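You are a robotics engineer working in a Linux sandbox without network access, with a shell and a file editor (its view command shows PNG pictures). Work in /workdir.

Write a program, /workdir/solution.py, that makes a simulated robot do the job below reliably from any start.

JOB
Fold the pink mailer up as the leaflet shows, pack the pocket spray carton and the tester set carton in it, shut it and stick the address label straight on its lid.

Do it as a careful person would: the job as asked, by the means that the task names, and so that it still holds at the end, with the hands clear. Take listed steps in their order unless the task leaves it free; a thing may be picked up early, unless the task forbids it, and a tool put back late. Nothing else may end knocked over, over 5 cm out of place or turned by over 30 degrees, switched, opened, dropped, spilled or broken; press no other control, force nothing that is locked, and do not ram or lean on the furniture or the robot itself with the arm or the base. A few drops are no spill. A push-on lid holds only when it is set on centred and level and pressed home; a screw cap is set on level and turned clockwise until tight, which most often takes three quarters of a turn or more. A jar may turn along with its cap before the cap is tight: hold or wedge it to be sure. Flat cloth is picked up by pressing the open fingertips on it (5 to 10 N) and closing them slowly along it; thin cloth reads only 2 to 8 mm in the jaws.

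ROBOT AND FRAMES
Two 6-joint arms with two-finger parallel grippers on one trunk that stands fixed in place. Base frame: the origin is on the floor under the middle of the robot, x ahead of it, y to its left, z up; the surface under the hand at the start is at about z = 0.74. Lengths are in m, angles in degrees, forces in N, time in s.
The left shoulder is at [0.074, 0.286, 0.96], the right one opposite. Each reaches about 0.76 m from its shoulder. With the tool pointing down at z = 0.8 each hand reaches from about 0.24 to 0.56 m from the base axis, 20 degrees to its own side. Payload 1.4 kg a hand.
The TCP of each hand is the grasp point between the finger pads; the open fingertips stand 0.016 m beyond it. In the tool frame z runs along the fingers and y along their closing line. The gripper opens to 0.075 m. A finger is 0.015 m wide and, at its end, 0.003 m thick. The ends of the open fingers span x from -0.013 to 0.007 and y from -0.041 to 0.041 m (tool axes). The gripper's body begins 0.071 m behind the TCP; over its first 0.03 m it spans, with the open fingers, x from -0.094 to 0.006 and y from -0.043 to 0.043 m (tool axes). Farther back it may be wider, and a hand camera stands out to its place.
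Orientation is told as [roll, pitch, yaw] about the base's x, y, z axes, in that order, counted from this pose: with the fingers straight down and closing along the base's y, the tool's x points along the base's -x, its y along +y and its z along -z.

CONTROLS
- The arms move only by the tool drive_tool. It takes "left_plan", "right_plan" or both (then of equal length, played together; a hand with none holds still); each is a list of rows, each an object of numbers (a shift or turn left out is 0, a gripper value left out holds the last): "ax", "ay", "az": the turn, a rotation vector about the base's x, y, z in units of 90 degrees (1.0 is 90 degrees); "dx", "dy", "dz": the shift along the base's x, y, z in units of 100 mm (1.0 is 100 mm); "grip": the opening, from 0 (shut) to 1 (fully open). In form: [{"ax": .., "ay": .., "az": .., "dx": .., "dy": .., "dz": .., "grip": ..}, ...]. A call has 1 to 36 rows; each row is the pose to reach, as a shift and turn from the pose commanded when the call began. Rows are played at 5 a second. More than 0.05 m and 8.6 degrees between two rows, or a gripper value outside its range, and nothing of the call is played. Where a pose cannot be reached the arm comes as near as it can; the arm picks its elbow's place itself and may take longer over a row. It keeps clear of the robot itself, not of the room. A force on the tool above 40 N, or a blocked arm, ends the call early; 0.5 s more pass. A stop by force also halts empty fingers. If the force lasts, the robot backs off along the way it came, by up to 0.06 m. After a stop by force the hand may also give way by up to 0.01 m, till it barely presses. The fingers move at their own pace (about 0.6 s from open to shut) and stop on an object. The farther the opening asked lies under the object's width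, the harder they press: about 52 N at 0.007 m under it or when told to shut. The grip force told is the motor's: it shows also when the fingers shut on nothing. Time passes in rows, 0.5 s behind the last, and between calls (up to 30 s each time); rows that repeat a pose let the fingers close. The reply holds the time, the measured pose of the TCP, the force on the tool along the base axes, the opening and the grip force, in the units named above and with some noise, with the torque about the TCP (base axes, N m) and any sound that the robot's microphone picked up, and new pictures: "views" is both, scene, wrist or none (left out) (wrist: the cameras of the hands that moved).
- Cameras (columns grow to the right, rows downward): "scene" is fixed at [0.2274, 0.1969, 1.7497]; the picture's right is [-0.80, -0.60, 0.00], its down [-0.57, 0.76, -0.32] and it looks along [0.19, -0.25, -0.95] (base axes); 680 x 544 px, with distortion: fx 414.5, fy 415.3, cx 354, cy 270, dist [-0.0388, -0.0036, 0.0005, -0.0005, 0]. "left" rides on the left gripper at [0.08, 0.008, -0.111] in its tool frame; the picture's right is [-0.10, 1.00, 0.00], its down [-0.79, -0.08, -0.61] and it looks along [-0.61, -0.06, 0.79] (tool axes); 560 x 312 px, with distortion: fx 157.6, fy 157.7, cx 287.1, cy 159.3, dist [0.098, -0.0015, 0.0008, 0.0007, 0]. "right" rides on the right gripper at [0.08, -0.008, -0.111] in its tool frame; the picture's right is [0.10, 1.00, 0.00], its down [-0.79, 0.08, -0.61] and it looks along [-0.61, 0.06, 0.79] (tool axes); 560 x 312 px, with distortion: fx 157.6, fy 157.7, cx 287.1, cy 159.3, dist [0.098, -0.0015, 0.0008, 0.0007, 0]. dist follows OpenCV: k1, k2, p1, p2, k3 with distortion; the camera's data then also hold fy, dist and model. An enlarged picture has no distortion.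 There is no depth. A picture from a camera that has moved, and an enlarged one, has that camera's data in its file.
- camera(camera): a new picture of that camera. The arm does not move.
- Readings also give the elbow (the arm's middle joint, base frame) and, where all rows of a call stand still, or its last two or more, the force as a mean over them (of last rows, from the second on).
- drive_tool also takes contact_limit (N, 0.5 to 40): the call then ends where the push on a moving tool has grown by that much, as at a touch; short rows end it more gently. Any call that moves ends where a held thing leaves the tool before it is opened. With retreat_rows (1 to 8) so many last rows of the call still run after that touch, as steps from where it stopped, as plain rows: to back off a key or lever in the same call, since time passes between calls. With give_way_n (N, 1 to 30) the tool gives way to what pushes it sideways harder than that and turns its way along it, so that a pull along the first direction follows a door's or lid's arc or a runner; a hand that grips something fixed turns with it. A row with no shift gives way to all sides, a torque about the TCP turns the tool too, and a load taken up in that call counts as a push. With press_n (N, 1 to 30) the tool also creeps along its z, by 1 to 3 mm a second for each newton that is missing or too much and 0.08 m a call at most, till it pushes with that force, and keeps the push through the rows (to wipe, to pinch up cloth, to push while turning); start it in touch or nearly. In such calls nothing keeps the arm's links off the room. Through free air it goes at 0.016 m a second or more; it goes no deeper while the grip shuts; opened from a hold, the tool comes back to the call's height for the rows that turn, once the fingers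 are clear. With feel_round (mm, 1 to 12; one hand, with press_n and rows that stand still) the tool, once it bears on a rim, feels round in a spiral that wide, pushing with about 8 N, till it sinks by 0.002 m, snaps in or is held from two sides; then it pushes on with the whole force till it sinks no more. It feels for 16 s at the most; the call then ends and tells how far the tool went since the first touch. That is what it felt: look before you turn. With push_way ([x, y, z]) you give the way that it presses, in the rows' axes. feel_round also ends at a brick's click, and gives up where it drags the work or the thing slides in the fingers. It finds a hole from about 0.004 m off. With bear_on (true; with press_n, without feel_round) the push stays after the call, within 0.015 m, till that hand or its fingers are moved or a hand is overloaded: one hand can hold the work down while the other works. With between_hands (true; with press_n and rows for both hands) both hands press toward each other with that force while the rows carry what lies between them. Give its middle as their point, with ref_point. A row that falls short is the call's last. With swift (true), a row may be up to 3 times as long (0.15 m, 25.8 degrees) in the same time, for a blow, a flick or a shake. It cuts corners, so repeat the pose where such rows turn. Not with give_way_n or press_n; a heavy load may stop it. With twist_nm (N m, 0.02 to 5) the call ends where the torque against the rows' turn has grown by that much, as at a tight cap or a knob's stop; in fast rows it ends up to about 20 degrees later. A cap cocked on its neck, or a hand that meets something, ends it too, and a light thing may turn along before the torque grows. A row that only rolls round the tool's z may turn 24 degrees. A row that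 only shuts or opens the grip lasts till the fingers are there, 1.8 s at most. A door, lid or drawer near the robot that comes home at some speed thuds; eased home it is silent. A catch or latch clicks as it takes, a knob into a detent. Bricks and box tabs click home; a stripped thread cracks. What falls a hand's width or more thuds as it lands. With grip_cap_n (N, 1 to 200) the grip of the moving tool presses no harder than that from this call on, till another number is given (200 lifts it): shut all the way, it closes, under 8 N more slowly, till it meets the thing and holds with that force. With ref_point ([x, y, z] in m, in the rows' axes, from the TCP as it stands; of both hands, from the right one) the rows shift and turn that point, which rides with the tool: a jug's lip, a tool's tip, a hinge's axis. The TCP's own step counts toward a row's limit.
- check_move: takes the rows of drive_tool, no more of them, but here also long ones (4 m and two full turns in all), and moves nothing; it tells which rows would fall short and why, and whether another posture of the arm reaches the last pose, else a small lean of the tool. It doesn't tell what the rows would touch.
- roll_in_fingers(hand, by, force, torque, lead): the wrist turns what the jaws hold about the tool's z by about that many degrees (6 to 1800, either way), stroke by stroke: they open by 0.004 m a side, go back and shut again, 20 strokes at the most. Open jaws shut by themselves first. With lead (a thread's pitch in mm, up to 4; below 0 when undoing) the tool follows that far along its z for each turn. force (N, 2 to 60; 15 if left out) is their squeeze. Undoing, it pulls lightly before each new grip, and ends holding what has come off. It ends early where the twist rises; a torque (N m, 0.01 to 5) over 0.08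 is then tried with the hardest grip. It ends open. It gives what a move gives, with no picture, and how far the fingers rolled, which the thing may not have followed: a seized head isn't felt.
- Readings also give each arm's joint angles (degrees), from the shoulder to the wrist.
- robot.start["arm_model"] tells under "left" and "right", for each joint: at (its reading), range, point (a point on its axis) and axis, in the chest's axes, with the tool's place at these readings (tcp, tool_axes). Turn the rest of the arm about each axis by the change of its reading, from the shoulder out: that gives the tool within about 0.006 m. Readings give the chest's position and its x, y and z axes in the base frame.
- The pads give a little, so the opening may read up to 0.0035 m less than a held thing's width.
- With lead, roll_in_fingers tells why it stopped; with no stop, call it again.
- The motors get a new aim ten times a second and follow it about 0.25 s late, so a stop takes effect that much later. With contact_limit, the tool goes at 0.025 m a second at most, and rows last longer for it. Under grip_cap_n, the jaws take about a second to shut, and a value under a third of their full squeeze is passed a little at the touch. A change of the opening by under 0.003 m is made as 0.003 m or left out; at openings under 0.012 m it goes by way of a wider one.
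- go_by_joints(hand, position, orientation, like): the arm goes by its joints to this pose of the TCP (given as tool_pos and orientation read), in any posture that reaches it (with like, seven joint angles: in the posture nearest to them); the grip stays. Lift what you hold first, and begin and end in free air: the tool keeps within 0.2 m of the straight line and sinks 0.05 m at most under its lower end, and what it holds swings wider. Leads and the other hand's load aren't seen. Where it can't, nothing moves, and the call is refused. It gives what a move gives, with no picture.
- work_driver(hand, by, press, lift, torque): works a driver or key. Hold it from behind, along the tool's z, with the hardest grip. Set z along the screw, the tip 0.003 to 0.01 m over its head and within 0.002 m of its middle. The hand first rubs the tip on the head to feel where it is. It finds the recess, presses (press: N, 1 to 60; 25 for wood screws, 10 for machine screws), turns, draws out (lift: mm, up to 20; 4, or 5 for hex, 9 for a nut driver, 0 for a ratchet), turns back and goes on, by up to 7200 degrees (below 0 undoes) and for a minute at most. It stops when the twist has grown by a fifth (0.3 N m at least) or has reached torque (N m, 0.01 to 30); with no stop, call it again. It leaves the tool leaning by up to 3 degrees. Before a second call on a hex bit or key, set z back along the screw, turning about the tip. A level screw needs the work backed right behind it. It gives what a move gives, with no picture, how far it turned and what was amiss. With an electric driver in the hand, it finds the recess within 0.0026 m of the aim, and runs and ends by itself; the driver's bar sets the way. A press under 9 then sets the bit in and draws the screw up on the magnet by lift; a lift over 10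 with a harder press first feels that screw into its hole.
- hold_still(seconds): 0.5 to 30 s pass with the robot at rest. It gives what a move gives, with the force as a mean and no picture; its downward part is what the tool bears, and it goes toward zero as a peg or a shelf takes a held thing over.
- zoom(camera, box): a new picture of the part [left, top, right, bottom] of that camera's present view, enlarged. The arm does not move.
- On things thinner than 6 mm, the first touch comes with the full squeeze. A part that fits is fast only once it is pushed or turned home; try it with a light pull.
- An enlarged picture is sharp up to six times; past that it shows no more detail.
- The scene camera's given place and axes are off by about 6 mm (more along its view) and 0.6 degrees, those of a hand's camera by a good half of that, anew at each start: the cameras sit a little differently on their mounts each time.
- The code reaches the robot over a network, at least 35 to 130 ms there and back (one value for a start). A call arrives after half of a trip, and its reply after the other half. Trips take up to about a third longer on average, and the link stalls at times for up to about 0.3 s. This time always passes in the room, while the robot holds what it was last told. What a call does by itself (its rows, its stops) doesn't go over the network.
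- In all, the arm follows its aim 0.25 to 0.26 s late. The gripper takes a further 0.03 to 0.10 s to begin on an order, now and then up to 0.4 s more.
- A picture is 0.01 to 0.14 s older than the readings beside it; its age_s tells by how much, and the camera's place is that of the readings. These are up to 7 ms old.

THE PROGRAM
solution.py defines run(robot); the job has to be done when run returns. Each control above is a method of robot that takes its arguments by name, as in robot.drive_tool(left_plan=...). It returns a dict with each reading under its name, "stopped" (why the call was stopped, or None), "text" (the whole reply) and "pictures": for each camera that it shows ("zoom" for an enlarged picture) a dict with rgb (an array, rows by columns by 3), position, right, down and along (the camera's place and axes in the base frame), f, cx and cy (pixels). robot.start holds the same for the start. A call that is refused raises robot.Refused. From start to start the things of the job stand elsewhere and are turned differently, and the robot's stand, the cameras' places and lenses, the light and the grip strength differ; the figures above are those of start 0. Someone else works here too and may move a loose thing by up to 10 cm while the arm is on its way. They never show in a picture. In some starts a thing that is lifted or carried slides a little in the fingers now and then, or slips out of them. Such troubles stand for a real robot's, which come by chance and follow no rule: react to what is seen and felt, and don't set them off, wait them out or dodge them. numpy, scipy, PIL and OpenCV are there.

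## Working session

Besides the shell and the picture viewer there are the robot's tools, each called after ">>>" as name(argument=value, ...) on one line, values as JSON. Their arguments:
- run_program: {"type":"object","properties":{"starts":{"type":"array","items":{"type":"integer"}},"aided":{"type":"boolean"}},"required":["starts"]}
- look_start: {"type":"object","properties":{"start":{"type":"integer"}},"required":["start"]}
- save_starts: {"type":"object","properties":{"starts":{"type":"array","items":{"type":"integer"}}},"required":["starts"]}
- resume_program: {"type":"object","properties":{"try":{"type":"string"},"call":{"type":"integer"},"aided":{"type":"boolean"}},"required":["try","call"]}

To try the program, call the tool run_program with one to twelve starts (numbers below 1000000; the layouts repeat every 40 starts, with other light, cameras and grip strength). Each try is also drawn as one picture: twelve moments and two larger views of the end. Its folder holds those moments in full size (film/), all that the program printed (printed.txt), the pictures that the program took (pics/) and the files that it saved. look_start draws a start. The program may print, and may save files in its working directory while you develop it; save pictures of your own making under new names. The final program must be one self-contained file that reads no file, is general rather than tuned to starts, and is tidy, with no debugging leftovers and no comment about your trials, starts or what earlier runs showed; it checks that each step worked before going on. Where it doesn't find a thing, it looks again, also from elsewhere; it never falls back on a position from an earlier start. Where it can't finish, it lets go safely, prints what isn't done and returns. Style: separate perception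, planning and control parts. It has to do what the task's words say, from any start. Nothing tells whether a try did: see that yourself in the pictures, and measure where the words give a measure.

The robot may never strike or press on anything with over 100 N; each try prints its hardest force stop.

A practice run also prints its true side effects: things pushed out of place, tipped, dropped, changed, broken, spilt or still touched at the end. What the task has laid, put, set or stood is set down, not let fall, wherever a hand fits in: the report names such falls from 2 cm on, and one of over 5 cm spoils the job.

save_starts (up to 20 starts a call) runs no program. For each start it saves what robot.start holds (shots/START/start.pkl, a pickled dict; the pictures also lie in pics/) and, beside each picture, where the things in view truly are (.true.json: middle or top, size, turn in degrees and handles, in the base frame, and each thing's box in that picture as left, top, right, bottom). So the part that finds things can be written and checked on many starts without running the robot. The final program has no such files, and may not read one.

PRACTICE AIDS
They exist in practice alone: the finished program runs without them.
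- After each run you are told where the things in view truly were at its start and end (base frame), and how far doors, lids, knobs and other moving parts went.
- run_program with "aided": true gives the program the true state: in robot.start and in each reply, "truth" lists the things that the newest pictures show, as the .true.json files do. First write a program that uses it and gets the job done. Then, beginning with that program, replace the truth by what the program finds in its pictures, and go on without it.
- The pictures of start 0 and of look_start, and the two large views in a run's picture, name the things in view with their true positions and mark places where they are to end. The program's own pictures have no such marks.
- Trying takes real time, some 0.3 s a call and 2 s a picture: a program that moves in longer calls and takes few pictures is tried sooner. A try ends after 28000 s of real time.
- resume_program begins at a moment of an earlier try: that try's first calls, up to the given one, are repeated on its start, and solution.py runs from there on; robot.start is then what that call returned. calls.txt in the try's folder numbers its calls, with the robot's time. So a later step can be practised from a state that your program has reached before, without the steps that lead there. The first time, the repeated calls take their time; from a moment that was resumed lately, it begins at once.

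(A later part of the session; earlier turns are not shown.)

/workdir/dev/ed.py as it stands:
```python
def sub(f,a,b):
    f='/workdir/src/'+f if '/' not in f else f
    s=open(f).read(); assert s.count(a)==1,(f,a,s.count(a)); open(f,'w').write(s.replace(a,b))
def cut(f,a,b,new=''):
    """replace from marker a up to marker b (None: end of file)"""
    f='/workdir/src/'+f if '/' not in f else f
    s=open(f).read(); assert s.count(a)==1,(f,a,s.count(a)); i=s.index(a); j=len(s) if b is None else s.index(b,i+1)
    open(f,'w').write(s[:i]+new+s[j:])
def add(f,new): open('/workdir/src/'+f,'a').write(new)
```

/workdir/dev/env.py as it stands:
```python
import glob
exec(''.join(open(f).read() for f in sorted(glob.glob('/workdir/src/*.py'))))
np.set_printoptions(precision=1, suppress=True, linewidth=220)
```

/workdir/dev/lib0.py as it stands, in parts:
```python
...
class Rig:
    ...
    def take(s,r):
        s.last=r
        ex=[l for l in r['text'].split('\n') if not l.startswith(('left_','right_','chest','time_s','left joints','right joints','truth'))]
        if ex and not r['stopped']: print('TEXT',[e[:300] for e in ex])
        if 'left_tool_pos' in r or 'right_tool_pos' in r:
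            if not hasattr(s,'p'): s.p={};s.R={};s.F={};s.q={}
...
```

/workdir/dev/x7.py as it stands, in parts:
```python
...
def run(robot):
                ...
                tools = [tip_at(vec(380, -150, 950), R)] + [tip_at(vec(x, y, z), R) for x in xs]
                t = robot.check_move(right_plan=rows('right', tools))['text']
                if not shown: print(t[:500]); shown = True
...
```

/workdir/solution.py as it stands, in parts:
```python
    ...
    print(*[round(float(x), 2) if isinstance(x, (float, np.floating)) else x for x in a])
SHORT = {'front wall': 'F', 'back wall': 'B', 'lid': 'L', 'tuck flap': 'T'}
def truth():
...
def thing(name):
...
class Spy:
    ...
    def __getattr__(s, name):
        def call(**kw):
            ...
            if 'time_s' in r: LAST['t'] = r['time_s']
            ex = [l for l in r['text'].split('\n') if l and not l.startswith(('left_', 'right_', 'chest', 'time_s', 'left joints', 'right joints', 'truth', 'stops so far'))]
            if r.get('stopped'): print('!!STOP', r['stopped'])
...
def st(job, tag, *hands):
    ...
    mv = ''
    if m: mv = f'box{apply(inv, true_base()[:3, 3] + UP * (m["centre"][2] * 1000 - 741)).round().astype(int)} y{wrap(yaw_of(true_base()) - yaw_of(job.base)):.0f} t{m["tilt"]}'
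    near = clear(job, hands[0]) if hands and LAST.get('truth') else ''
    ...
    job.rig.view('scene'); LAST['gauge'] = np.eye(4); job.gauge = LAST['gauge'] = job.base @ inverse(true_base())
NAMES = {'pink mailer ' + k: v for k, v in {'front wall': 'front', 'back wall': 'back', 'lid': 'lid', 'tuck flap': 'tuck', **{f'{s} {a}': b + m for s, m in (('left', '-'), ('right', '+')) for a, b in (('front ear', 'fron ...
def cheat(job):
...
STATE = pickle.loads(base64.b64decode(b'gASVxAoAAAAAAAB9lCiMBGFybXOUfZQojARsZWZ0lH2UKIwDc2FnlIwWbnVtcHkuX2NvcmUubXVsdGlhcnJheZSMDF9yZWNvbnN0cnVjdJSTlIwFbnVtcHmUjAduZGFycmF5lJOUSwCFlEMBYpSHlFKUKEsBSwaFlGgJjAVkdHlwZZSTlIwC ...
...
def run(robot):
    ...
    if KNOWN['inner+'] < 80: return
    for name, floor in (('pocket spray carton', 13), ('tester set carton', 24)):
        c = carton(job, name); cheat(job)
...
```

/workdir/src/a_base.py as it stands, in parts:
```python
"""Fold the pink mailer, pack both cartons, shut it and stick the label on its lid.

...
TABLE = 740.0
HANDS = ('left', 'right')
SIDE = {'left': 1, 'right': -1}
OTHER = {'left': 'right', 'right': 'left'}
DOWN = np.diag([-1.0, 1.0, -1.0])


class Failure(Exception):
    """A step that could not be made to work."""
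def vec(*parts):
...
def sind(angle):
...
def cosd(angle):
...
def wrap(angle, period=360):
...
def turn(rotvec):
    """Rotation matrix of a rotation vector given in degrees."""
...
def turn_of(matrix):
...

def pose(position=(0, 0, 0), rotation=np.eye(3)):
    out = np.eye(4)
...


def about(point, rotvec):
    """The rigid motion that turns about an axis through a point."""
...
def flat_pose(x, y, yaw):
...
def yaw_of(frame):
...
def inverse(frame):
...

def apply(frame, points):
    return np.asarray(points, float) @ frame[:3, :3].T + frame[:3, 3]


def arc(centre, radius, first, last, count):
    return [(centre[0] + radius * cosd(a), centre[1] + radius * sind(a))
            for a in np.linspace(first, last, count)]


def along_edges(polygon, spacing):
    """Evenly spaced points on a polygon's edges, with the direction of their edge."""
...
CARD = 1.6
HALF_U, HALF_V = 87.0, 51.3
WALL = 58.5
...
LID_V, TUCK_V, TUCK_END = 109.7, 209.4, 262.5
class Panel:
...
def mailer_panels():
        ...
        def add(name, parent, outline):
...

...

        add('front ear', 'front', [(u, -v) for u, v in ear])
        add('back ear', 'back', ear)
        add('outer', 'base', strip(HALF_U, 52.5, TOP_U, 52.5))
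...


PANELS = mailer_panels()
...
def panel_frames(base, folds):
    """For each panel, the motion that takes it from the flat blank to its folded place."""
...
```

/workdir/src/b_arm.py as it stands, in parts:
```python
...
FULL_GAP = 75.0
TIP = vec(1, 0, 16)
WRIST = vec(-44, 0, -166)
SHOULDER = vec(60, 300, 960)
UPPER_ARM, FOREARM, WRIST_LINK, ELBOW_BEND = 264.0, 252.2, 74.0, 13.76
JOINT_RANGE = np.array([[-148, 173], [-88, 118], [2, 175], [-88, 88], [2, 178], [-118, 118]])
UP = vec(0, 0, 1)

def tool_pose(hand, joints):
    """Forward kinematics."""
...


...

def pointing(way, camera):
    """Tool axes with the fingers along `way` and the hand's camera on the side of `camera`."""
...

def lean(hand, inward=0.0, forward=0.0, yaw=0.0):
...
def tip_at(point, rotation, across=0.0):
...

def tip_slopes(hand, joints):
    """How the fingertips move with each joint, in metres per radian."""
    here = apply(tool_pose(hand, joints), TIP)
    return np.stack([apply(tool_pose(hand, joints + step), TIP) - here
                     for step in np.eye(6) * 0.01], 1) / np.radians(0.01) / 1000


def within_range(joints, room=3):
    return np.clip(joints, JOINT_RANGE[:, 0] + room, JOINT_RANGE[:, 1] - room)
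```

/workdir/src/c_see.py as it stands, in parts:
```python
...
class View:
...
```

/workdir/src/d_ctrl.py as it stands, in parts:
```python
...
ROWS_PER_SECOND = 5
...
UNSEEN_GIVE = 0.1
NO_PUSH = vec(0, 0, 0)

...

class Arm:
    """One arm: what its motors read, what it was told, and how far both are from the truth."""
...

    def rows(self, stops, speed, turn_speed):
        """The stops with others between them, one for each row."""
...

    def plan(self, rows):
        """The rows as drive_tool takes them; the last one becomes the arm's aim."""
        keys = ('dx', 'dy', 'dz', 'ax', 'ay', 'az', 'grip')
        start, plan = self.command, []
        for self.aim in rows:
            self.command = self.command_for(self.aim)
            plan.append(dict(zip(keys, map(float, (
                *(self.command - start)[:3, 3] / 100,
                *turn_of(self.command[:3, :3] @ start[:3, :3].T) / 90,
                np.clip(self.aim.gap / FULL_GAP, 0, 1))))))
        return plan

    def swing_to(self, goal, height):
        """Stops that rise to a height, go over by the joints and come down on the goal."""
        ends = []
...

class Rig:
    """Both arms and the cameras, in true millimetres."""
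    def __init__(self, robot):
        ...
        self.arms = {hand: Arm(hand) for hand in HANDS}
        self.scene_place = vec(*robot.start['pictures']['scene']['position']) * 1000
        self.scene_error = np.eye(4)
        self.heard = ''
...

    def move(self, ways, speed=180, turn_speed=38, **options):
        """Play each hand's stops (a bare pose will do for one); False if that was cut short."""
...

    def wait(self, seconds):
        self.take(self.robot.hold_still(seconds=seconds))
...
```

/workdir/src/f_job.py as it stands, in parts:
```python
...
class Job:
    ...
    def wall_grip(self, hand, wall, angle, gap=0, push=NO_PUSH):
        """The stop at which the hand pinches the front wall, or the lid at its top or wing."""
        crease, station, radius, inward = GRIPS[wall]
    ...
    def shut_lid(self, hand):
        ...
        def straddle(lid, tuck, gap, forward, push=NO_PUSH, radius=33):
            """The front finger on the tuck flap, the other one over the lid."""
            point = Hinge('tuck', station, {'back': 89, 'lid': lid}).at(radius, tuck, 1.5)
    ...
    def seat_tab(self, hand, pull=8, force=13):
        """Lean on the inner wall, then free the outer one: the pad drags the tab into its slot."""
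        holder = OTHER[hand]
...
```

View /workdir/runs/051_start11/snaps.png

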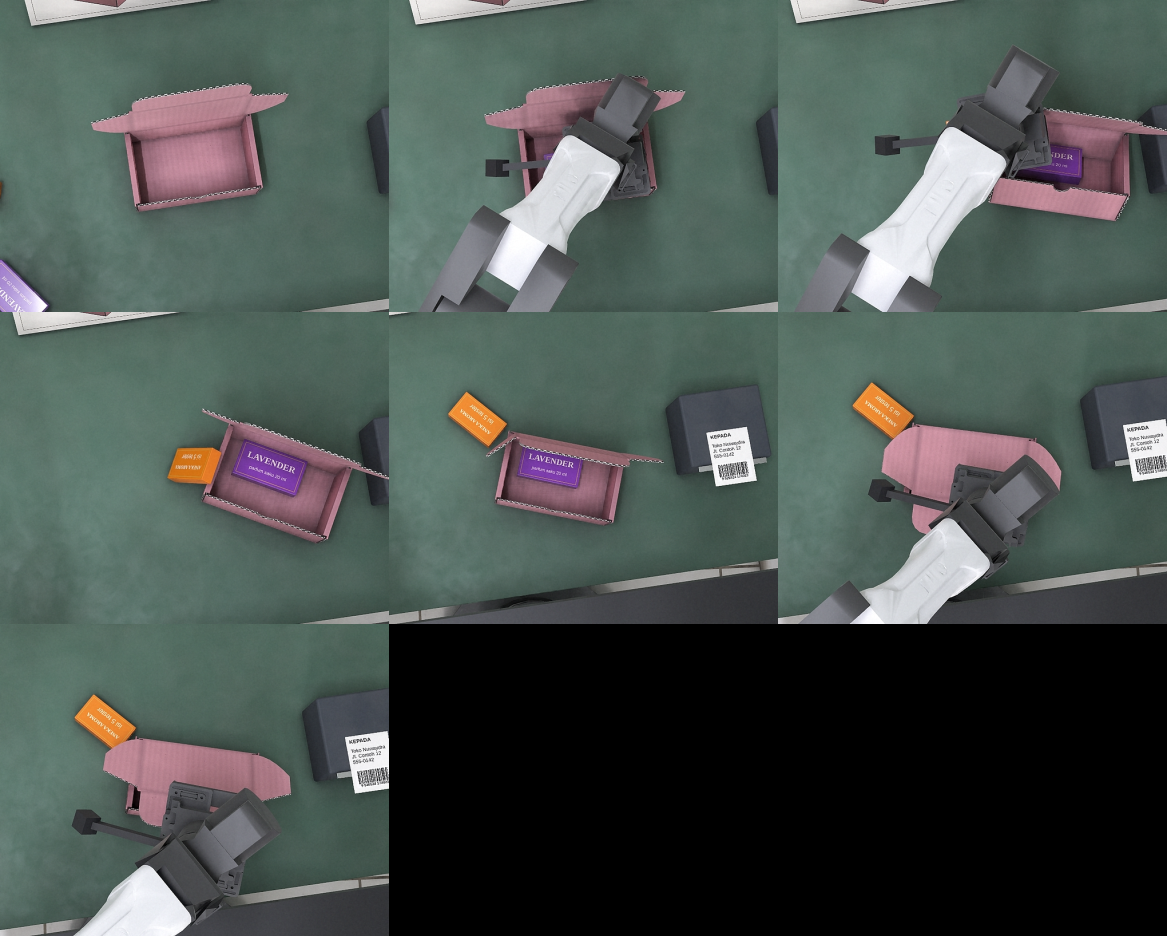

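```bash
cd /workdir; cp -r src src_old; cat > /tmp/e.py <<'EOF'
exec(open('/workdir/dev/ed.py').read())
sub('a_base.py', "OTHER = {'left': 'right', 'right': 'left'}\n", "OTHER = {'left': 'right', 'right': 'left'}\nMARK = {'left': '-', 'right': '+'}\n")
sub('a_base.py', '''def apply(frame, points):
    return np.asarray(points, float) @ frame[:3, :3].T + frame[:3, 3]
''', '''def apply(frame, points):
    """Points taken into a frame's parent; a stack of frames gives a stack of results."""
    points = np.asarray(points, float)
    origin = frame[..., :3, 3] if frame.ndim == 2 or points.ndim == 1 else frame[..., None, :3, 3]
    return points @ np.swapaxes(frame[..., :3, :3], -1, -2) + origin


def dot(a, b):
    return (a * b).sum(-1)
''')
cut('b_arm.py', 'def tool_pose(', 'def pointing(', '''def arm_places(hand, joints):
    """Forward kinematics, also for stacks: the elbow, the forearm's end and the tool's pose."""
    s = SIDE[hand]
    swing, lift, elbow, pitch, side, roll = np.moveaxis(np.asarray(joints, float)[..., None], -2, 0)
    out = cosd(swing) * (1, 0, 0) - s * sind(swing) * (0, 1, 0)
    fore, bend = lift + elbow - ELBOW_BEND, lift + elbow + pitch
    link = out * sind(bend) + UP * cosd(bend)
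    knee = SHOULDER * (1, s, 1) + out * (20 + UPPER_ARM * sind(lift)) + UP * UPPER_ARM * cosd(lift)
    end = knee + FOREARM * (out * sind(fore) + UP * cosd(fore))
    z = link * sind(side) + s * cosd(side) * np.cross(UP, out)
    x = out * cosd(bend) - UP * sind(bend)
    x = x * cosd(roll) - s * sind(roll) * np.cross(z, x)
    tool = np.zeros(x.shape[:-1] + (4, 4))
    tool[..., :3, :3] = np.stack([x, np.cross(z, x), z], -1)
    tool[..., :3, 3], tool[..., 3, 3] = end + link * WRIST_LINK - tool[..., :3, :3] @ WRIST, 1
    return knee, end, tool


def tool_pose(hand, joints):
    return arm_places(hand, joints)[2]


def joints_for(hand, tool):
    """Inverse kinematics, also for stacks; out of reach, it gives the stretched arm."""
    s = SIDE[hand]
    wrist = apply(tool, WRIST) - SHOULDER * (1, s, 1)
    out = wrist * (1, 1, 0) / np.hypot(wrist[..., :1], wrist[..., 1:2])
    z = tool[..., :3, 2]
    bend = np.degrees(np.arctan2(dot(z, out), z[..., 2])) % 360
    far = dot(wrist, out) - 20 - WRIST_LINK * sind(bend)
    high = wrist[..., 2] - WRIST_LINK * cosd(bend)
    spread = (far ** 2 + high ** 2 - UPPER_ARM ** 2 - FOREARM ** 2) / (2 * UPPER_ARM * FOREARM)
    knee = np.arccos(np.clip(spread, -1, 1))
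    lift = np.degrees(np.arctan2(far, high)
                      - np.arctan2(FOREARM * np.sin(knee), UPPER_ARM + FOREARM * np.cos(knee)))
    elbow = np.degrees(knee) + ELBOW_BEND
    x = out * cosd(bend)[..., None] - UP * sind(bend)[..., None]
    side = np.arccos(np.clip(s * dot(z, np.cross(UP, out)), -1, 1))
    roll = np.arctan2(dot(tool[..., :3, 0], np.cross(z, x)), dot(tool[..., :3, 0], x))
    return np.stack([-s * np.degrees(np.arctan2(out[..., 1], out[..., 0])), lift, elbow,
                     bend - lift - elbow, np.degrees(side), -s * np.degrees(roll)], -1)


def joint_room(hand, tool):
    """Degrees left before the first joint meets its end, or the arm is stretched."""
    joints = joints_for(hand, tool)
    ends = np.minimum(joints - JOINT_RANGE[:, 0], JOINT_RANGE[:, 1] - joints).min(-1)
    return np.minimum(ends, joints[..., 2] - ELBOW_BEND - 8)


''')
cut('b_arm.py', 'def tip_slopes(', 'def within_range(', '''def tip_slopes(hand, joints):
    """How the fingertips move with each joint, in metres per radian."""
    tips = apply(tool_pose(hand, joints + np.eye(7, 6) * 0.01), TIP)
    return (tips[:6] - tips[6]).T / np.radians(0.01) / 1000


''')
add('b_arm.py', '''

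def hand_balls(gap):
    """Balls (x, y, z, radius) in tool axes that fill the hand and its camera."""
    finger = [(1, 12, 5.5), (-3, 0, 8), (-4, -15, 11), (-22, -16, 10), (-8, -36, 14),
              (-36, -36, 14), (-9, -55, 16), (-42, -55, 16), (-78, -55, 15)]
    wide = max(43, gap / 2 + 28) - 15
    return np.array(
        [(x, s * (gap / 2 + radius * (0.4 - z / 110)), z, radius)
         for x, z, radius in finger for s in (1, -1)]
        + [(x, y, -73, 16) for x in (-80, -56, -32, -8) for y in (-wide, 0, wide)]
        + [(-44, 0, -105, 31), (-44, 0, -132, 31), (*WRIST, 46),
           (25, 0, -100, 12), (55, 0, -112, 12), (85, 0, -118, 24)])


def arm_balls(hand, tools, on_hand):
    """For a stack of tool poses, the centres and radii of balls that fill hand and forearm."""
    knee, end, _ = arm_places(hand, joints_for(hand, tools))
    forearm = end[:, None] + (knee - end)[:, None] * np.linspace(0, 1, 6)[:, None]
    return (np.concatenate([apply(tools, on_hand[:, :3]), forearm], 1),
            np.append(on_hand[:, 3], [42] * 6))


class Stop:
    """A point on a hand's way: pose, opening, the force to exert, speed to it and rest there."""

    def __init__(self, tool=None, gap=None, push=(0, 0, 0), speed=120.0, rest=0.0):
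        self.tool, self.gap, self.push = tool, gap, np.asarray(push, float)
        self.speed, self.rest = speed, rest

    def but(self, **changes):
        return Stop(**{**vars(self), **changes})

    def placed(self, frame):
        return self.but(tool=frame @ self.tool, push=frame[:3, :3] @ self.push)

    def moved(self, shift, **changes):
        return self.but(tool=pose(shift) @ self.tool, **changes)
''')
cut('d_ctrl.py', 'NO_PUSH = vec(0, 0, 0)', 'class Arm:', 'TURN_SPEED = 36\n\n\n')
cut('d_ctrl.py', '    def rows(self', '    def plan(self', '''    def rows(self, stops):
        """The stops with others between them, one for each row."""
        here, rows = self.aim, []
        for stop in stops:
            there = stop.but(tool=here.tool if stop.tool is None else stop.tool,
                             gap=here.gap if stop.gap is None else stop.gap)
            start, end = apply(here.tool, TIP), apply(there.tool, TIP)
            swing = turn_of(there.tool[:3, :3] @ here.tool[:3, :3].T)
            first, last = self.command_for(here), self.command_for(there)
            count = int(np.ceil(max(
                ROWS_PER_SECOND * np.linalg.norm(end - start) / there.speed,
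                ROWS_PER_SECOND * np.linalg.norm(swing) / TURN_SPEED,
                np.linalg.norm(there.push - here.push) / 3,
                np.linalg.norm((last - first)[:3, 3]) / 42,
                np.linalg.norm(turn_of(last[:3, :3] @ first[:3, :3].T)) / 7.8, 1) - 0.01))
            for part in np.arange(1, count + 1) / count:
                rows.append(Stop(
                    tip_at(start + (end - start) * part, turn(swing * part) @ here.tool[:3, :3]),
                    here.gap + (there.gap - here.gap) * part,
                    here.push + (there.push - here.push) * part))
            rows += rows[-1:] * round(there.rest * ROWS_PER_SECOND)
            here = there
        return rows

''')
cut('d_ctrl.py', '    def plan(self', 'class Rig:', '''    def plan(self, rows):
        """The rows as drive_tool takes them."""
        keys = ('dx', 'dy', 'dz', 'ax', 'ay', 'az', 'grip')
        plan = []
        for row in rows:
            command = self.command_for(row)
            plan.append(dict(zip(keys, map(float, (
                *(command - self.command)[:3, 3] / 100,
                *turn_of(command[:3, :3] @ self.command[:3, :3].T) / 90,
                np.clip(row.gap / FULL_GAP, 0, 1))))))
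        return plan


''')
cut('d_ctrl.py', '    def move(self', '    def wait(self', '''    def move(self, ways, **options):
        """Play each hand's stops; False if that was cut short."""
        rows = {hand: self[hand].rows(stops) for hand, stops in ways.items()}
        count = max(map(len, rows.values()))
        for first in range(0, count, ROWS_PER_CALL):
            last = min(count, first + ROWS_PER_CALL)
            part = {hand: [way[min(k, len(way) - 1)] for k in range(first, last)]
                    for hand, way in rows.items()}
            reply = self.take(self.robot.drive_tool(
                **{hand + '_plan': self[hand].plan(part[hand]) for hand in part}, **options))
            for hand, way in part.items():
                self[hand].aim, self[hand].command = way[-1], self[hand].command_for(way[-1])
            short = [hand for hand in part if hand + ' hand out of reach' in reply['text']]
            for hand in (HANDS if reply['stopped'] else short):
                self[hand].relax()
            if short or reply['stopped']:
                return False
        return True

    def can_follow(self, hand, stops):
        """Whether the robot would let the hand go through these stops."""
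        picked = stops[::-(len(stops) // ROWS_PER_CALL + 1)][::-1]
        reply = self.robot.check_move(**{hand + '_plan': self[hand].plan(picked)})
        return 'fall short' not in reply['text']

''')
EOF
python3 /tmp/e.py; mv src/d_ctrl.py src/g_ctrl.py; rm src/f_job.py
cat > src/e_plan.py <<'EOF'


# ============================================================== planning: room to move

MARGIN = 22.0
GUARD_BALL = (-44, 0, -75, 58)


class Block:
    """A box in the room; `frame` is at its middle."""

    def __init__(self, frame, size):
        self.frame, self.size = frame, vec(*size)

    @classmethod
    def standing(cls, place, size):
        return cls(place @ pose(UP * size[2] / 2), size)

    def distance(self, points):
        beyond = abs(apply(inverse(self.frame), points)) - self.size / 2
        return np.linalg.norm(np.maximum(beyond, 0), axis=-1) + np.minimum(beyond.max(-1), 0)


TABLE_TOP = Block(pose((500, 0, TABLE - 200)), (3000, 3000, 400))
TRUNK = Block(pose((0, 0, 660)), (290, 1200, 400))


def mailer_blocks(base, folds):
    blocks = []
    for name, frame in panel_frames(base, folds).items():
        low, high = PANELS[name].outline.min(0), PANELS[name].outline.max(0)
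        blocks.append(Block(frame @ pose((low + high) / 2), high - low + UP * CARD))
    return blocks


class Room:
    """What one arm must keep clear of: blocks, the robot's trunk and the other arm."""

    def __init__(self, hand, on_hand, blocks, other=None):
        self.hand, self.blocks, self.other = hand, blocks, other
        self.on_hand = np.vstack([GUARD_BALL, on_hand])

    def clearances(self, tools):
        """For each pose of a stack, the distance to each thing."""
        centres, radii = arm_balls(self.hand, tools, self.on_hand)
        found = [(block.distance(centres[:, 1:]) - radii[1:]).min(1) for block in self.blocks]
        found.append((TRUNK.distance(centres) - radii).min(1) + MARGIN / 2)
        if self.other:
            apart = np.linalg.norm(centres[:, :, None] - self.other[0][0], axis=-1)
            found.append((apart - radii[:, None] - self.other[1]).min((1, 2)))
        return np.stack(found, 1)


def by_joints(hand, corners):
    """Tool poses close together on straight lines in joint space through the corners."""
    joints = [corners[0]]
    for start, end in zip(corners, corners[1:]):
        tips = apply(tool_pose(hand, [start, end]), TIP)
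        count = int(max(abs(end - start).max() / 6.5, np.linalg.norm(tips[1] - tips[0]) / 32)) + 1
        joints += list(np.linspace(start, end, count + 1)[1:])
    return tool_pose(hand, joints)


def ways_out(hand, tool, height):
    """Joint-space corners of a few ways from a pose up to a height over the table."""
    tip, ways = apply(tool, TIP), []
    for aside in (vec(0, 0, 0), tool[:3, 2] * -60, vec(-70, 0, 0), vec(-20, SIDE[hand] * 100, 0)):
        rise = max(0.0, TABLE + height - tip[2] - aside[2])
        shifts = [aside + UP * rise * part for part in np.linspace(0, 1, int(rise / 55) + 2)]
        joints = joints_for(hand, np.array([pose(shift) @ tool for shift in shifts]))
        corners = [joints_for(hand, tool), *within_range(joints, 5)]
        ways.append([corner for k, corner in enumerate(corners)
                     if k == 0 or abs(corner - corners[k - 1]).max() > 0.01])
    return ways


def plan_travel(room, start, goal):
    """Paths of tool poses from start to goal, the clear and short ones first."""
    hand, options = room.hand, []
    ends = room.clearances(np.array([start, goal]))
    for height in (0, 60, 110, 180, 260):
        for out in ways_out(hand, start, height):
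            for back in ways_out(hand, goal, height):
                path = by_joints(hand, out + back[::-1])
                steps = np.linalg.norm(np.diff(apply(path, [TIP, WRIST]), axis=0), axis=2).max(1)
                gone = np.append(0, np.cumsum(steps))[:, None]
                needed = np.minimum(np.minimum(ends[0] + gone / 6, ends[1] + (gone[-1] - gone) / 6),
                                    MARGIN) - 3
                lack = max(0.0, (needed - room.clearances(path)).max())
                options.append((lack * 200 + gone[-1, 0], lack, path[1:]))
        if sum(lack == 0 for _, lack, _ in options) >= 3:
            break
    return [path for _, _, path in sorted(options, key=lambda option: option[0])]


def between(start, goal, part, middle=vec(0, 0, 0)):
    """A pose of the mailer on the way between two others."""
    here, there = apply(start, middle), apply(goal, middle)
    return (pose((there - here) * part)
            @ about(here, UP * wrap(yaw_of(goal) - yaw_of(start)) * part) @ start)
EOF
cat > src/f_moves.py <<'EOF'


# ============================================================== planning: the folds
# These ways are lists of stops in the mailer's axes.

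LID_LEFT, LID_AWAY = 0.0, -90.0
LANDING = 14
UPRIGHT = {'front': 89, 'back': 89}
GRIPS = {'front': ('front', 45, 38, 40), 'lid': ('back', 50, 138, 40), 'wing': ('back', 64, 112, 70)}


class Hinge:
    """A place on a crease, from which points are named by radius and angle."""

    def __init__(self, name, station=0.0, folds=UPRIGHT):
        panel = PANELS[name]
        frame = panel_frames(np.eye(4), folds)[panel.parent]
        self.origin = apply(frame, panel.pivot + abs(panel.axis) * station)
        self.up = frame[:3, 2]
        self.out = frame[:3, :3] @ np.cross(UP, panel.axis)

    def ray(self, angle):
        return self.out * cosd(angle) + self.up * sind(angle)

    def at(self, radius, angle, behind=0.0):
        """The point on the flap when folded to `angle`, or so far off its outer face."""
        return self.origin + radius * self.ray(angle) + behind * self.ray(angle - 90)

    def press(self, radius, angle, rotation, moment=0.0, behind=4.0, **more):
        """Shut fingertips that push the flap to `angle` against its crease's moment (N mm)."""
        return touch(self.at(radius, angle, behind), rotation,
                     push=self.ray(angle + 90) * moment / radius, **{'speed': 70, **more})


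def stance(hand, inward=0.0, forward=0.0, yaw=0.0, facing=LID_AWAY):
    """A lean of the tool in the axes of a mailer that faces a given way."""
    return turn((0, 0, -facing)) @ lean(hand, inward, forward, yaw)


def touch(point, rotation, gap=0.0, across=0.0, **more):
    return Stop(tip_at(point, rotation, across), gap, **more)


def press_on(point, rotation, force):
    """Come down gently on a point and push."""
    down = touch(point, rotation, speed=LANDING)
    return [down.moved(UP * 14), down, down.but(push=UP * -force)]


def pinch_way(hand, place, angle):
    """Take the front wall, or the lid by its top or a wing, and hold it upright."""
    crease, station, radius, inward = GRIPS[place]
    hinge = Hinge(crease, -SIDE[hand] * station)

    def grip(at, gap, forward=0, **more):
        return touch(hinge.at(radius, at), stance(hand, inward, forward, -90), gap, **more)

    around = grip(angle - 2, 60 if crease == 'back' else 40, speed=80)
    away = {'front': UP * 45, 'lid': UP * 90, 'wing': around.tool[:3, 2] * -85}[place]
    first = grip(angle - 1, around.gap, 8 * (place == 'lid')).moved(away)
    return [first, around, grip(90, 30, speed=60), grip(90, 0, rest=0.4), grip(90, 0, push=UP * -5)]


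def prise_way():
    """Raise the flat lid by a finger's pad set against the tuck flap's edge."""
    hinge, radius, gap = Hinge('back'), TUCK_END - HALF_V, 40

    def pad(point, push=(0, 0, 0), **more):
        return touch(point, stance('left', 6, facing=LID_LEFT), gap, gap / 2, push=push, **more)

    def raised(angle):
        lift = 180 * min(1, angle / 18) / radius
        return pad(hinge.at(radius, angle), lift * hinge.ray(angle + 90) - 5 * hinge.ray(angle),
                   speed=50, rest=2.0 * (angle == 34))

    outside = hinge.at(radius + 9, 0) + UP * 0.5
    return [pad(outside + UP * 14), pad(outside, speed=LANDING), pad(outside, UP * -3),
            pad(hinge.at(radius, 0), UP * -3 - hinge.out * 7, speed=20),
            *map(raised, np.linspace(0, 34, 6)),
            pad(hinge.at(radius + 2, 24), speed=80), pad(hinge.at(radius + 12, 17), speed=80)]


def back_wall_way():
    """Slip under the raised tuck flap and bend the back wall well beyond upright."""
    hinge = Hinge('back')

    def tip(radius, angle, inward, moment=140, **more):
        return hinge.press(radius, angle, stance('left', inward, facing=LID_LEFT), moment, **more)

    return [tip(240, 10, 40, 0, behind=0), tip(222, 1.5, 40, 0, behind=0),
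            tip(200, 2, 40, 0, behind=0), tip(192, 12, 45),
            *(tip(185, angle, 50, speed=100) for angle in range(20, 77, 14)),
            tip(100, 84, 55, speed=100), tip(46, 90, 55, speed=100),
            *(tip(46, angle, 50, speed=40) for angle in (100, 110, 120, 130)),
            tip(46, 138, 45, 160, speed=40, rest=10),
            tip(46, 120, 50, 70), tip(46, 100, 50, 0), tip(46, 70, 50, 0), tip(80, 45, 50, 0)]


def front_wall_way():
    """Slip a pad under the lifted front wall; then bend the wall as far as it goes."""
    hinge, gap = Hinge('front', 35), 22

    def pad(point, inward, push=(0, 0, 0), **more):
        return touch(point, stance('right', inward, facing=LID_LEFT), gap, -gap / 2, push=push, **more)

    def bent(radius, angle, inward=45, moment=150, **more):
        return pad(hinge.at(radius, angle, 1), inward, hinge.ray(angle + 90) * moment / radius,
                   **{'speed': 40, **more})

    under = [pad(hinge.at(85, 0) + UP * 16, 50), pad(hinge.at(72, 0) + UP * 2, 50, speed=40),
             pad(hinge.at(47, 0) + UP * 2, 50, speed=40)]
    return under, [bent(47, 15, 50, 100), bent(47, 30, 50), *(bent(46, a) for a in range(45, 136, 15)),
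                   bent(46, 150, moment=320, rest=15), bent(46, 135, moment=100),
                   bent(46, 120, moment=50), bent(46, 100, moment=0), bent(46, 70, moment=0),
                   bent(90, 55, moment=0, speed=100)]


def ear_way(hand, wall):
    """Push an ear round and far beyond its place, so that it springs back to just there."""
    back = wall == 'back'
    hinge = Hinge(f'{wall} ear{MARK[hand]}', (HALF_V + 26) * (1 if back else -1))

    def tip(angle, moment=45, radius=36, behind=5, **more):
        part = np.clip(angle / 130, 0, 1)
        rotation = stance(hand, 45 + 17 * part, 35 * part if back else 20 - 13 * part)
        return hinge.press(radius, angle, rotation, moment, behind, **more).moved(UP * -8 * part)

    start = tip(0, 0, 38, 22)
    return [start.moved(UP * 45), start, tip(0, 0, 38), *map(tip, range(15, 136, 15)),
            tip(150, rest=8), *(tip(angle, 0) for angle in (130, 110, 90, 70)),
            tip(45, 0, 50).moved(UP * 40)]


def scoop_way(hand):
    """The fingertips go under the lifted side flap. Gives stops and the mailer's lift at each."""
    hinge = Hinge('outer' + MARK[hand], -13)
    lifts = [100, 100, *range(94, 3, -10)]
    radii = [148, *np.interp(lifts[1:], (4, 80, 100), (90, 100, 114))]
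    angles = [-11, *np.interp(lifts[1:], (4, 100), (42, -15))]
    return [hinge.press(radius, angle, stance(hand, 55, 10 + angle / 5), behind=0).moved(UP * lift)
            for radius, angle, lift in zip(radii, angles, lifts)], lifts


def roll_way(hand):
    """Raise the outer wall, roll the inner wall over the ears and squeeze both together."""
    hinge = Hinge('outer' + MARK[hand], -13)

    def inner(inside, height, inward, gap, push=(0, 0), **more):
        return touch(hinge.origin - hinge.out * inside + UP * height, stance(hand, inward, 28), gap,
                     -SIDE[hand] * gap / 2, push=UP * push[1] - hinge.out * push[0], **more)

    return [hinge.press(70, 58, stance(hand, 55, 25), 90), hinge.press(45, 70, stance(hand, 55, 28), 90),
            hinge.press(45, 92, stance(hand, 50, 28), 150),
            inner(-4, 92, 45, 0, (2, 0), speed=70), inner(12, 94, 45, 0, (2.5, -0.5), speed=70),
            inner(28, 86, 35, 30, (2, -1.5), speed=50), inner(38, 66, 22, 54, (1, -2.5), speed=50),
            inner(36, 48, 15, 48, (0, -2.5), speed=40), inner(30, 33, 8, 38, (0, -2), speed=40),
            inner(24, 24, 0, 29, (0, -1), speed=40), inner(15, 22, 0, 19, speed=20),
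            inner(7, 22, 0, 8, speed=20), inner(3, 22, 0, 0, rest=0.6)]


def click_way(hand):
    """Press on the double wall's top, which drives its tab home."""
    way = press_on(vec(-SIDE[hand] * (HALF_U - 3), -3, WALL + CARD), stance(hand, 12, 22, -70), 13)
    return way + [way[1], way[0].moved(UP * 20, speed=100)]


def wing_way(hand):
    hinge = Hinge('wing' + MARK[hand], LID_V + 60)

    def tip(angle, moment=45, radius=38, behind=5, **more):
        rotation = stance(hand, 60, 35 * np.clip(angle / 130, 0, 1))
        return hinge.press(radius, angle, rotation, moment, behind, **more)

    return [tip(0, 0, 75, 32), tip(0, 0, 38, 32), tip(0, 0), *map(tip, range(15, 151, 15)),
            tip(162, rest=8), *(tip(angle, 0) for angle in (140, 115, 90, 65)), tip(45, 0, 70)]


def tuck_way(hand):
    """Crease the tuck flap only so far that it will spring against the front wall."""
    hinge = Hinge('tuck', -SIDE[hand] * 15)

    def tip(angle, moment=120, radius=36, behind=4, **more):
        return hinge.press(radius, angle, stance(hand, 28, 10, -90), moment, behind, **more)

    return [tip(0, 0, 68, 28), tip(0, 0, 38, 28), tip(0, 0, 38), *map(tip, range(15, 91, 15)),
            tip(105, rest=5), *(tip(angle, 0) for angle in (85, 65, 45)), tip(35, 0, 70)]


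def lid_way(hand):
    """One finger leads the tuck flap in behind the front wall, the other presses the lid shut."""
    station = -SIDE[hand] * 5

    def straddle(lid, tuck, gap, forward, push=(0, 0, -2.5)):
        point = Hinge('tuck', station, {**UPRIGHT, 'lid': lid}).at(33, tuck, 1.5)
        return touch(point, stance(hand, 15, forward, -90), gap, -SIDE[hand] * gap / 2,
                     push=push, speed=50)

    def press(angle, gap, force, **more):
        return touch(Hinge('lid', station).at(68, angle, 1.5), stance(hand, 15, 20, -90), gap,
                     SIDE[hand] * gap / 2, push=UP * -force, speed=30, **more)

    first = straddle(0, 52, 56, 10, (0, 0, 0))
    return [first.moved(UP * 20), first, straddle(0, 65, 56, 8, (0, 0, 0)),
            straddle(10, 85, 56, 6, (0, -0.5, -2)), straddle(25, 95, 52, 4), straddle(40, 104, 46, 6),
            straddle(52, 112, 40, 14), straddle(60, 112, 38, 20), straddle(68, 110, 38, 24),
            press(68, 60, 3), press(80, 70, 4), press(90, 70, 5), press(90, 70, 10, rest=8),
            press(90, 70, 0), press(90, 70, 0).moved(UP * 70, speed=100)]
EOF
cat > src/h_job.py <<'EOF'


# ============================================================== control: the job

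PARKED = vec(-40, 5, 98, 72, 90, 0)


class Hands:
    """Moves of the two hands about the mailer and the other things."""

    def __init__(self, robot):
        self.rig = Rig(robot)
        self.base = None
        self.folds = {}
        self.things = {}
        self.loads = {hand: np.zeros((0, 4)) for hand in HANDS}
        self.ways_back = {}

    def go(self, hand, *stops, **options):
        if not self.rig.move({hand: list(stops)}, **options):
            raise Failure(f'the {hand} hand was stopped on its way')

    def room(self, hand, gap):
        other = self.rig[OTHER[hand]]
        blocks = [TABLE_TOP, *self.things.values()]
        if self.base is not None:
            blocks += mailer_blocks(self.base, self.folds)
        return Room(hand, np.vstack([hand_balls(gap), self.loads[hand]]), blocks, arm_balls(
            other.hand, other.aim.tool[None], np.vstack([GUARD_BALL, hand_balls(other.gap)])))

    def travel(self, hand, goal):
        """Through free air to a stop."""
        arm = self.rig[hand]
        gap = arm.aim.gap if goal.gap is None else goal.gap
        room = self.room(hand, max(gap, arm.gap))
        options = []
        for path in plan_travel(room, arm.aim.tool, goal.tool)[:5]:
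            gaps = np.interp(range(len(path)), (len(path) * 0.3, len(path) * 0.7), (arm.aim.gap, gap))
            options.append([Stop(tool, opening, speed=190) for tool, opening in zip(path, gaps)]
                           + [Stop(goal.tool, gap)])
        self.go(hand, *next((way for way in options if self.rig.can_follow(hand, way)), options[0]))
        arm.learn_sag()

    def park(self, *hands):
        for hand in hands:
            goal = tool_pose(hand, PARKED)
            if np.linalg.norm((self.rig[hand].aim.tool - goal)[:3, 3]) > 5:
                self.travel(hand, Stop(goal))

    def play(self, hand, way):
        self.go(hand, *(stop.placed(self.base) for stop in way))

    def work(self, hand, way):
        """Go to the start of a way that is given in the mailer's axes and follow it."""
        self.travel(hand, way[0].placed(self.base))
        self.play(hand, way[1:])

    def back_off(self, hand, shift):
        """Ease the push, then draw back."""
        here = Stop(self.rig[hand].tool)
        self.go(hand, here, here.moved(shift))

    def pinch(self, hand, place):
        crease = GRIPS[place][0]
        way = pinch_way(hand, place, self.folds[crease])
        self.work(hand, way)
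        self.ways_back[hand] = (way[0].tool - way[1].tool)[:3, 3]
        if not 0.6 < self.rig[hand].gap < 5:
            raise Failure('the fingers missed the card')

    def let_go(self, hand):
        if hand in self.ways_back:
            here = Stop(self.rig[hand].tool)
            self.go(hand, here, here.but(gap=44, rest=0.4),
                    here.moved(self.base[:3, :3] @ self.ways_back.pop(hand), speed=100))

    def carry(self, hand, goal):
        """Slide the mailer to a pose by what the hand pinches."""
        aim = self.rig[hand].aim
        held = inverse(self.base) @ aim.tool
        self.go(hand, *(Stop(between(self.base, goal, part) @ held, speed=80)
                        for part in np.linspace(0, 1, 10)), Stop(push=aim.push))
        self.base = goal

    def roll_side_wall(self, hand):
        holder = OTHER[hand]
        held = self.rig[holder].aim
        loose = held.but(push=(0, 0, 0), speed=80)
        way, lifts = scoop_way(hand)
        self.travel(hand, way[0].placed(self.base))
        self.go(holder, loose, loose.moved(UP * lifts[0]))
        self.play(hand, way[1:2])
        self.rig.move({holder: [loose.moved(UP * lift, speed=200) for lift in lifts[2:]],
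                       hand: [stop.placed(self.base).but(speed=200) for stop in way[2:]]})
        self.go(holder, loose.but(speed=LANDING), held)
        self.play(hand, roll_way(hand))
        self.seat_tab(hand)

    def seat_tab(self, hand):
        """Lean on the inner wall, then free the outer one: the pad drags the tab into its slot."""
        holder, arm = OTHER[hand], self.rig[hand]
        outward = self.base[:3, 0] * -SIDE[hand]
        held, leaning = self.rig[holder].aim, Stop(arm.tool, push=outward * 8.5 - UP * 12)
        self.rig.move({hand: [leaning], holder: [Stop(push=outward * -4 - UP * 12)]})
        self.go(hand, leaning.moved(outward * 4 - UP * 2, gap=15, rest=0.8))
        self.rig.move({hand: [Stop(arm.tool)], holder: [held]})
        self.go(hand, Stop(gap=24, rest=0.4))
        self.back_off(hand, arm.tool[:3, 2] * -75)

    def pack(self, name, floor):
        hand, carton = 'left', self.things.pop(name)
        depth, tilt = 9, 12
        point = apply(carton.frame, UP * (carton.size[2] / 2 - depth))
        options = [tip_at(point, carton.frame[:3, :3] @ turn((0, 0, k)) @ turn((0, -tilt, 0)) @ DOWN) for k in (0, 180)]
        grip = Stop(max(options, key=lambda tool: joint_room(hand, tool)), FULL_GAP, speed=50)
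        self.travel(hand, grip.moved(UP * 35))
        self.go(hand, grip)
        self.go(hand, Stop(gap=0, rest=1.2), grip_cap_n=20)
        self.go(hand, grip.moved(UP * 30, gap=0))
        corners = [(a * (carton.size[0] / 2 - 12), b * (carton.size[1] / 2 - 12), 0) for a in (-1, 0, 1) for b in (-1, 1)]
        self.loads[hand] = np.c_[apply(inverse(grip.tool) @ carton.frame, corners), [14] * 6]
        low = touch(vec(0, -3, floor + carton.size[2] - depth), turn((7, 0, 0)).T.T @ stance(hand, tilt, 0, -90), speed=40)
        self.work(hand, [low.moved(vec(0, -9, 70)), low])
        self.loads[hand] = np.zeros((0, 4))
        self.go(hand, Stop(gap=carton.size[1] + 4, rest=0.6), grip_cap_n=200)
        self.back_off(hand, self.base[:3, :3] @ vec(0, -10, 80))
EOF
cat > dev/harness.py <<'EOF'


import pickle, time
np.set_printoptions(precision=1, suppress=True, linewidth=220)
LAST = {}; KNOWN = {}; SEEN = {}; OPT = dict(split=(), quiet=False)
NAMES = {'pink mailer ' + k: v for k, v in {'front wall': 'front', 'back wall': 'back', 'lid': 'lid', 'tuck flap': 'tuck', **{f'{s} {a}': b + m for s, m in (('left', '-'), ('right', '+')) for a, b in (('front ear', 'front ear'), ('back ear', 'back ear'), ('outer wall', 'outer'), ('wall top', 'top'), ('inner wall', 'inner'), ('lid wing', 'wing'))}}.items()}
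SHORT = {'front': 'F', 'back': 'B', 'lid': 'L', 'tuck': 'T', **{a + m: b + m for m in '+-' for a, b in (('front ear', 'fe'), ('back ear', 'be'), ('outer', 'o'), ('top', 't'), ('inner', 'i'), ('wing', 'w'))}}
def note(*a):
    print(*[round(float(x), 2) if isinstance(x, (float, np.floating)) else x for x in a])
def absorb(t):
    if t is None: return
    LAST['truth'] = t = t['things'] if isinstance(t, dict) else t
    SEEN.update({x['name']: x for x in t}); KNOWN.update({NAMES[x['name']]: x['now'] for x in t if x['name'] in NAMES})
def angles(every=False):
    was = LAST.setdefault('shown', {}); o = []
    for k, v in sorted(KNOWN.items()):
        if abs(v - was.get(k, 0)) >= 1.5 or (every and abs(v) > 1.5): o.append(f'{SHORT[k]}={v:.0f}'); was[k] = v
    return ' '.join(o)
def true_place(name):
    t = SEEN[name]; return LAST.get('gauge', np.eye(4)) @ flat_pose(t['centre'][0] * 1000, t['centre'][1] * 1000, t['yaw'])
def true_base(): return true_place('pink mailer')
class Spy:
    def __init__(s, robot): s.robot = robot; s.start = robot.start; s.Refused = robot.Refused; s.n = 0; absorb(robot.start.get('truth'))
    def __getattr__(s, name):
        def call(**kw):
            r = getattr(s.robot, name)(**kw); s.n += 1
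            absorb(r.get('truth') or None)
            if 'time_s' in r: LAST['t'] = r['time_s']
            ex = [l for l in r['text'].split('\n') if l and not l.startswith(('left_', 'right_', 'chest', 'time_s', 'left joints', 'right joints', 'truth', 'stops so far'))]
            if r.get('stopped'): print('!!STOP', r['stopped'][:110])
            elif name == 'check_move':
                if 'short' in r['text']: print('  check:', r['text'][r['text'].find('('):][:80])
            elif ex and name not in ('camera', 'zoom'): print('!!', [e.replace('out of reach, approached as far as the arm can', 'short')[:130] for e in ex])
            return r
        return call
def st(job, tag, *hands):
    aided = LAST.get('truth') is not None
    if aided: job.rig.robot.camera(camera='scene')
    base = np.eye(4) if job.base is None else job.base; inv = inverse(base); out = ''
    def I(v): return '[' + ' '.join(str(int(round(x))) for x in v) + ']'
    for h in hands:
        a = job.rig[h]; out += f' {h[0]}{I(apply(inv, a.tip))} lag{I(inv[:3,:3] @ a.lag)} F{I(inv[:3,:3] @ a.load)} g{a.gap:.0f}'
    if aided and 'pink mailer' in SEEN and job.base is not None:
        m = SEEN['pink mailer']; out += f' box{I(apply(inv, true_base()[:3, 3] + UP * (m["centre"][2] * 1000 - 741)))}y{wrap(yaw_of(true_base()) - yaw_of(base)):.0f}' + (f't{m["tilt"]}' if m['tilt'] else '')
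    print(f'{tag}:{out} {angles()}')
def save(job, name):
    r = job.rig
    d = dict(arms={h: dict(sag=r[h].sag, offsets=r[h].offsets, mount=r[h].mount, command=r[h].command, aim=(r[h].aim.tool, r[h].aim.gap, r[h].aim.push)) for h in HANDS},
             known=KNOWN, seen=SEEN, scene_error=r.scene_error, scene_place=r.scene_place, call=r.robot.n + (STATE['call'] if STATE else 0),
             things={k: (b.frame, b.size) for k, b in job.things.items()},
             job={k: v for k, v in job.__dict__.items() if k not in ('rig', 'survey', 'scene', 'things') and not callable(v)})
    pickle.dump(d, open(name + '.pkl', 'wb')); print('SAVED', name, d['call'], 't', LAST.get('t'))
def trace(job, *names):
    """print the state after these methods; ways of steps named in OPT['split'] stop by stop"""
    for name in names:
        def wrapped(*a, _f=getattr(job, name), _n=name, **k):
            hands = [h for h in a[:1] if isinstance(h, str) and h in HANDS]
            try: return _f(*a, **k)
            finally: st(job, ' '.join([_n] + [x for x in a[1:] if isinstance(x, str)]), *hands)
        setattr(job, name, wrapped)
def slowly(job, hand, way, marks=None, tag=''):
    job.travel(hand, way[0].placed(job.base))
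    for k, s in enumerate(way[1:], 1):
        job.play(hand, [s])
        if (marks is None and s.rest) or (marks and k in marks) or k == len(way) - 1: st(job, f'{tag}{k}', hand)
def begin(robot, kind=None):
    if STATE and 'scene' not in robot.start.get('pictures', {}):
        robot.start.setdefault('pictures', {})['scene'] = {'position': STATE['scene_place'] / 1000}
    spy = Spy(robot)
    if STATE and 'left_tool_pos' not in robot.start:
        p = robot.start['pictures']; spy.start = dict(spy.hold_still(seconds=0.5)); spy.start['pictures'] = p
    job = (kind or globals().get('Job', Hands))(spy)
    if STATE:
        for h in HANDS: job.rig[h].__dict__.update(STATE['arms'][h]); job.rig[h].aim = Stop(*job.rig[h].aim)
        job.rig.scene_error = STATE['scene_error']; job.__dict__.update(STATE['job'])
        job.things = {k: Block(*v) for k, v in STATE.get('things', {}).items()}
        KNOWN.update(STATE.get('known', {})); SEEN.update(STATE.get('seen', {})); job.scene = job.rig.view('scene')
        if not hasattr(job, 'gauge') and SEEN: set_gauge(job)
        LAST['gauge'] = getattr(job, 'gauge', np.eye(4)); angles()
    return job
SNAPS = []
def snap(job, cam='scene', size=150, box=None):
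    if cam == 'scene': v = job.rig.view('scene', job.scene.box_round(apply(job.base, [(a * size, b * size, c) for a in (-1, 1) for b in (-1, 1) for c in (0, 100)])))
    else: v = job.rig.view(cam, box)
    h = 270; SNAPS.append(cv2.resize(v.rgb, (v.rgb.shape[1] * h // v.rgb.shape[0], h), interpolation=cv2.INTER_AREA))
    rows, row = [], []
    for im in SNAPS:
        if sum(i.shape[1] for i in row) + im.shape[1] > 1100: rows.append(row); row = []
        row.append(im)
    rows = [np.hstack(r) for r in rows + [row]]; w = max(r.shape[1] for r in rows)
    cv2.imwrite('snaps.png', np.vstack([np.pad(r, ((0, 0), (0, w - r.shape[1]), (0, 0))) for r in rows])[..., ::-1])
    return v
def set_gauge(job):
    job.rig.view('scene'); LAST['gauge'] = np.eye(4); job.gauge = LAST['gauge'] = job.base @ inverse(true_base())
def cheat(job, things=True):
    job.rig.view('scene'); job.base = true_base(); job.folds.update(KNOWN)
    for k, n in (('feeder', 'label feeder'), ('spray', 'pocket spray carton'), ('tester', 'tester set carton')):
        if things and n in SEEN and np.linalg.norm(true_place(n)[:2, 3] - job.base[:2, 3]) > 80: job.things[k] = Block.standing(true_place(n), vec(*SEEN[n]['size']) * 1000)
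EOF
cat > dev/x5.py <<'EOF'
def run(robot):
    job = begin(robot); rig = job.rig
    trace(job, 'pinch', 'pack')
    for name, floor in (('spray', 13), ('tester', 24)):
        job.park('left'); cheat(job)
        job.pack(name, floor)
    job.park('left'); snap(job); cheat(job)
    save(job, 'packed')
    job.pinch('left', 'wing')
    slowly(job, 'right', wing_way('right'), tag='wing'); cheat(job)
    slowly(job, 'right', tuck_way('right'), tag='tuck'); cheat(job)
    job.let_go('left'); cheat(job)
    job.pinch('right', 'front')
    slowly(job, 'left', wing_way('left'), tag='wing'); cheat(job)
    job.let_go('right'); job.park('right'); snap(job); cheat(job)
    save(job, 'flaps')
    slowly(job, 'left', lid_way('left'), range(2, 14)); job.park('left'); snap(job); st(job, 'end')
    save(job, 'shut')
EOF
python3 dev/mk.py dev/x5.py 051_start11/tray; python3 - <<'EOF'
exec(open('/workdir/dev/env.py').read())
import time
def table(name, hand, way, facing=LID_AWAY):
    T=np.array([s.tool for s in way]); o=[]
    for x in (370,400,430):
        o.append(' '.join(f'{joint_room(hand, flat_pose(x,y,facing)@T).min():3.0f}' for y in (-80,0,80,160)))
    print(f'{name:12s}{hand:6s}', ' |'.join(o))
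for p in GRIPS: table('pinch '+p,'left',pinch_way('left',p,76 if p=='lid' else 88))
table('pinch lid LL','left',pinch_way('left','lid',76),0); table('pinch fr LL','left',pinch_way('left','front',84),0)
table('prise','left',prise_way(),0); table('back','left',back_wall_way(),0); table('front','right',sum(front_wall_way(),[]),0)
for n,w in (('ear b',ear_way('left','back')),('ear f',ear_way('left','front')),('scoop',scoop_way('left')[0]),('roll',roll_way('left')),('click',click_way('left')),('wing',wing_way('left')),('tuck',tuck_way('left')),('lid',lid_way('left'))): table(n,'left',w)
base=flat_pose(400,40,-90); room=Room('left',hand_balls(50),[TABLE_TOP]+mailer_blocks(base,UPRIGHT))
t=time.time(); P=plan_travel(room,tip_at(vec(409,368,780),lean('left',0,0,-100)),base@touch(vec(0,-12,92),stance('left',12,7,-90)).tool); print(time.time()-t,len(P)); print(apply(inverse(base)@P[0],TIP).round()[::2])
EOF
```

```text
resume at call 238
pinch front left    54  42  36  32 | 59  50  44  31 | 58  54  49  31
pinch lid   left    42  40  34  25 | 36  36  31  22 | 21  31  26  18
pinch wing  left    21  18  -4 -24 | 21  18  -2 -22 | 21  18  -1 -24
pinch lid LLleft    28  37  30  23 | 31  40  34  27 | 32  42  39  33
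pinch fr LL left    48  53  47  30 | 49  54  51  35 | 45  56  56  40
prise       left    32  33  32  30 | 28  30  29  27 | 24  26  26  23
back        left    38  35  22   6 | 38  35  19   3 | 38  31  15  -3
front       right   38  38  41  45 | 38  38  40  39 | 36  38  40  22
ear b       left    11   8  14  22 | 17  15  21  17 | 23  21  25   8
ear f       left    22  17  21  27 | 28  24  26  26 | 35  31  26  26
scoop       left    32  33  29  11 | 34  33  28   8 | 34  33  25   5
roll        left    27  22  23  28 | 34  29  31  30 | 41  37  34  30
click       left    62  52  40  33 | 60  58  47  40 | 58  65  54  48
wing        left    29  26  13  -9 | 29  28   7 -25 | 29  22  -6 -23
tuck        left    22  31  32  28 | -8  26  28  25 | -8  17  23  21
lid         left    -8  24  29  28 | -8  19  26  27 | -8  10  21  24
0.2078242301940918 48
[[-328.  -14.   41.]
 [-328.  -61.   40.]
 [-280.  -37.   52.]
 [-224.  -24.   64.]
 [-163.  -22.   78.]
 [-100.  -32.   92.]
 [ -51.  -18.   94.]
 [  -0.  -12.   92.]]
```

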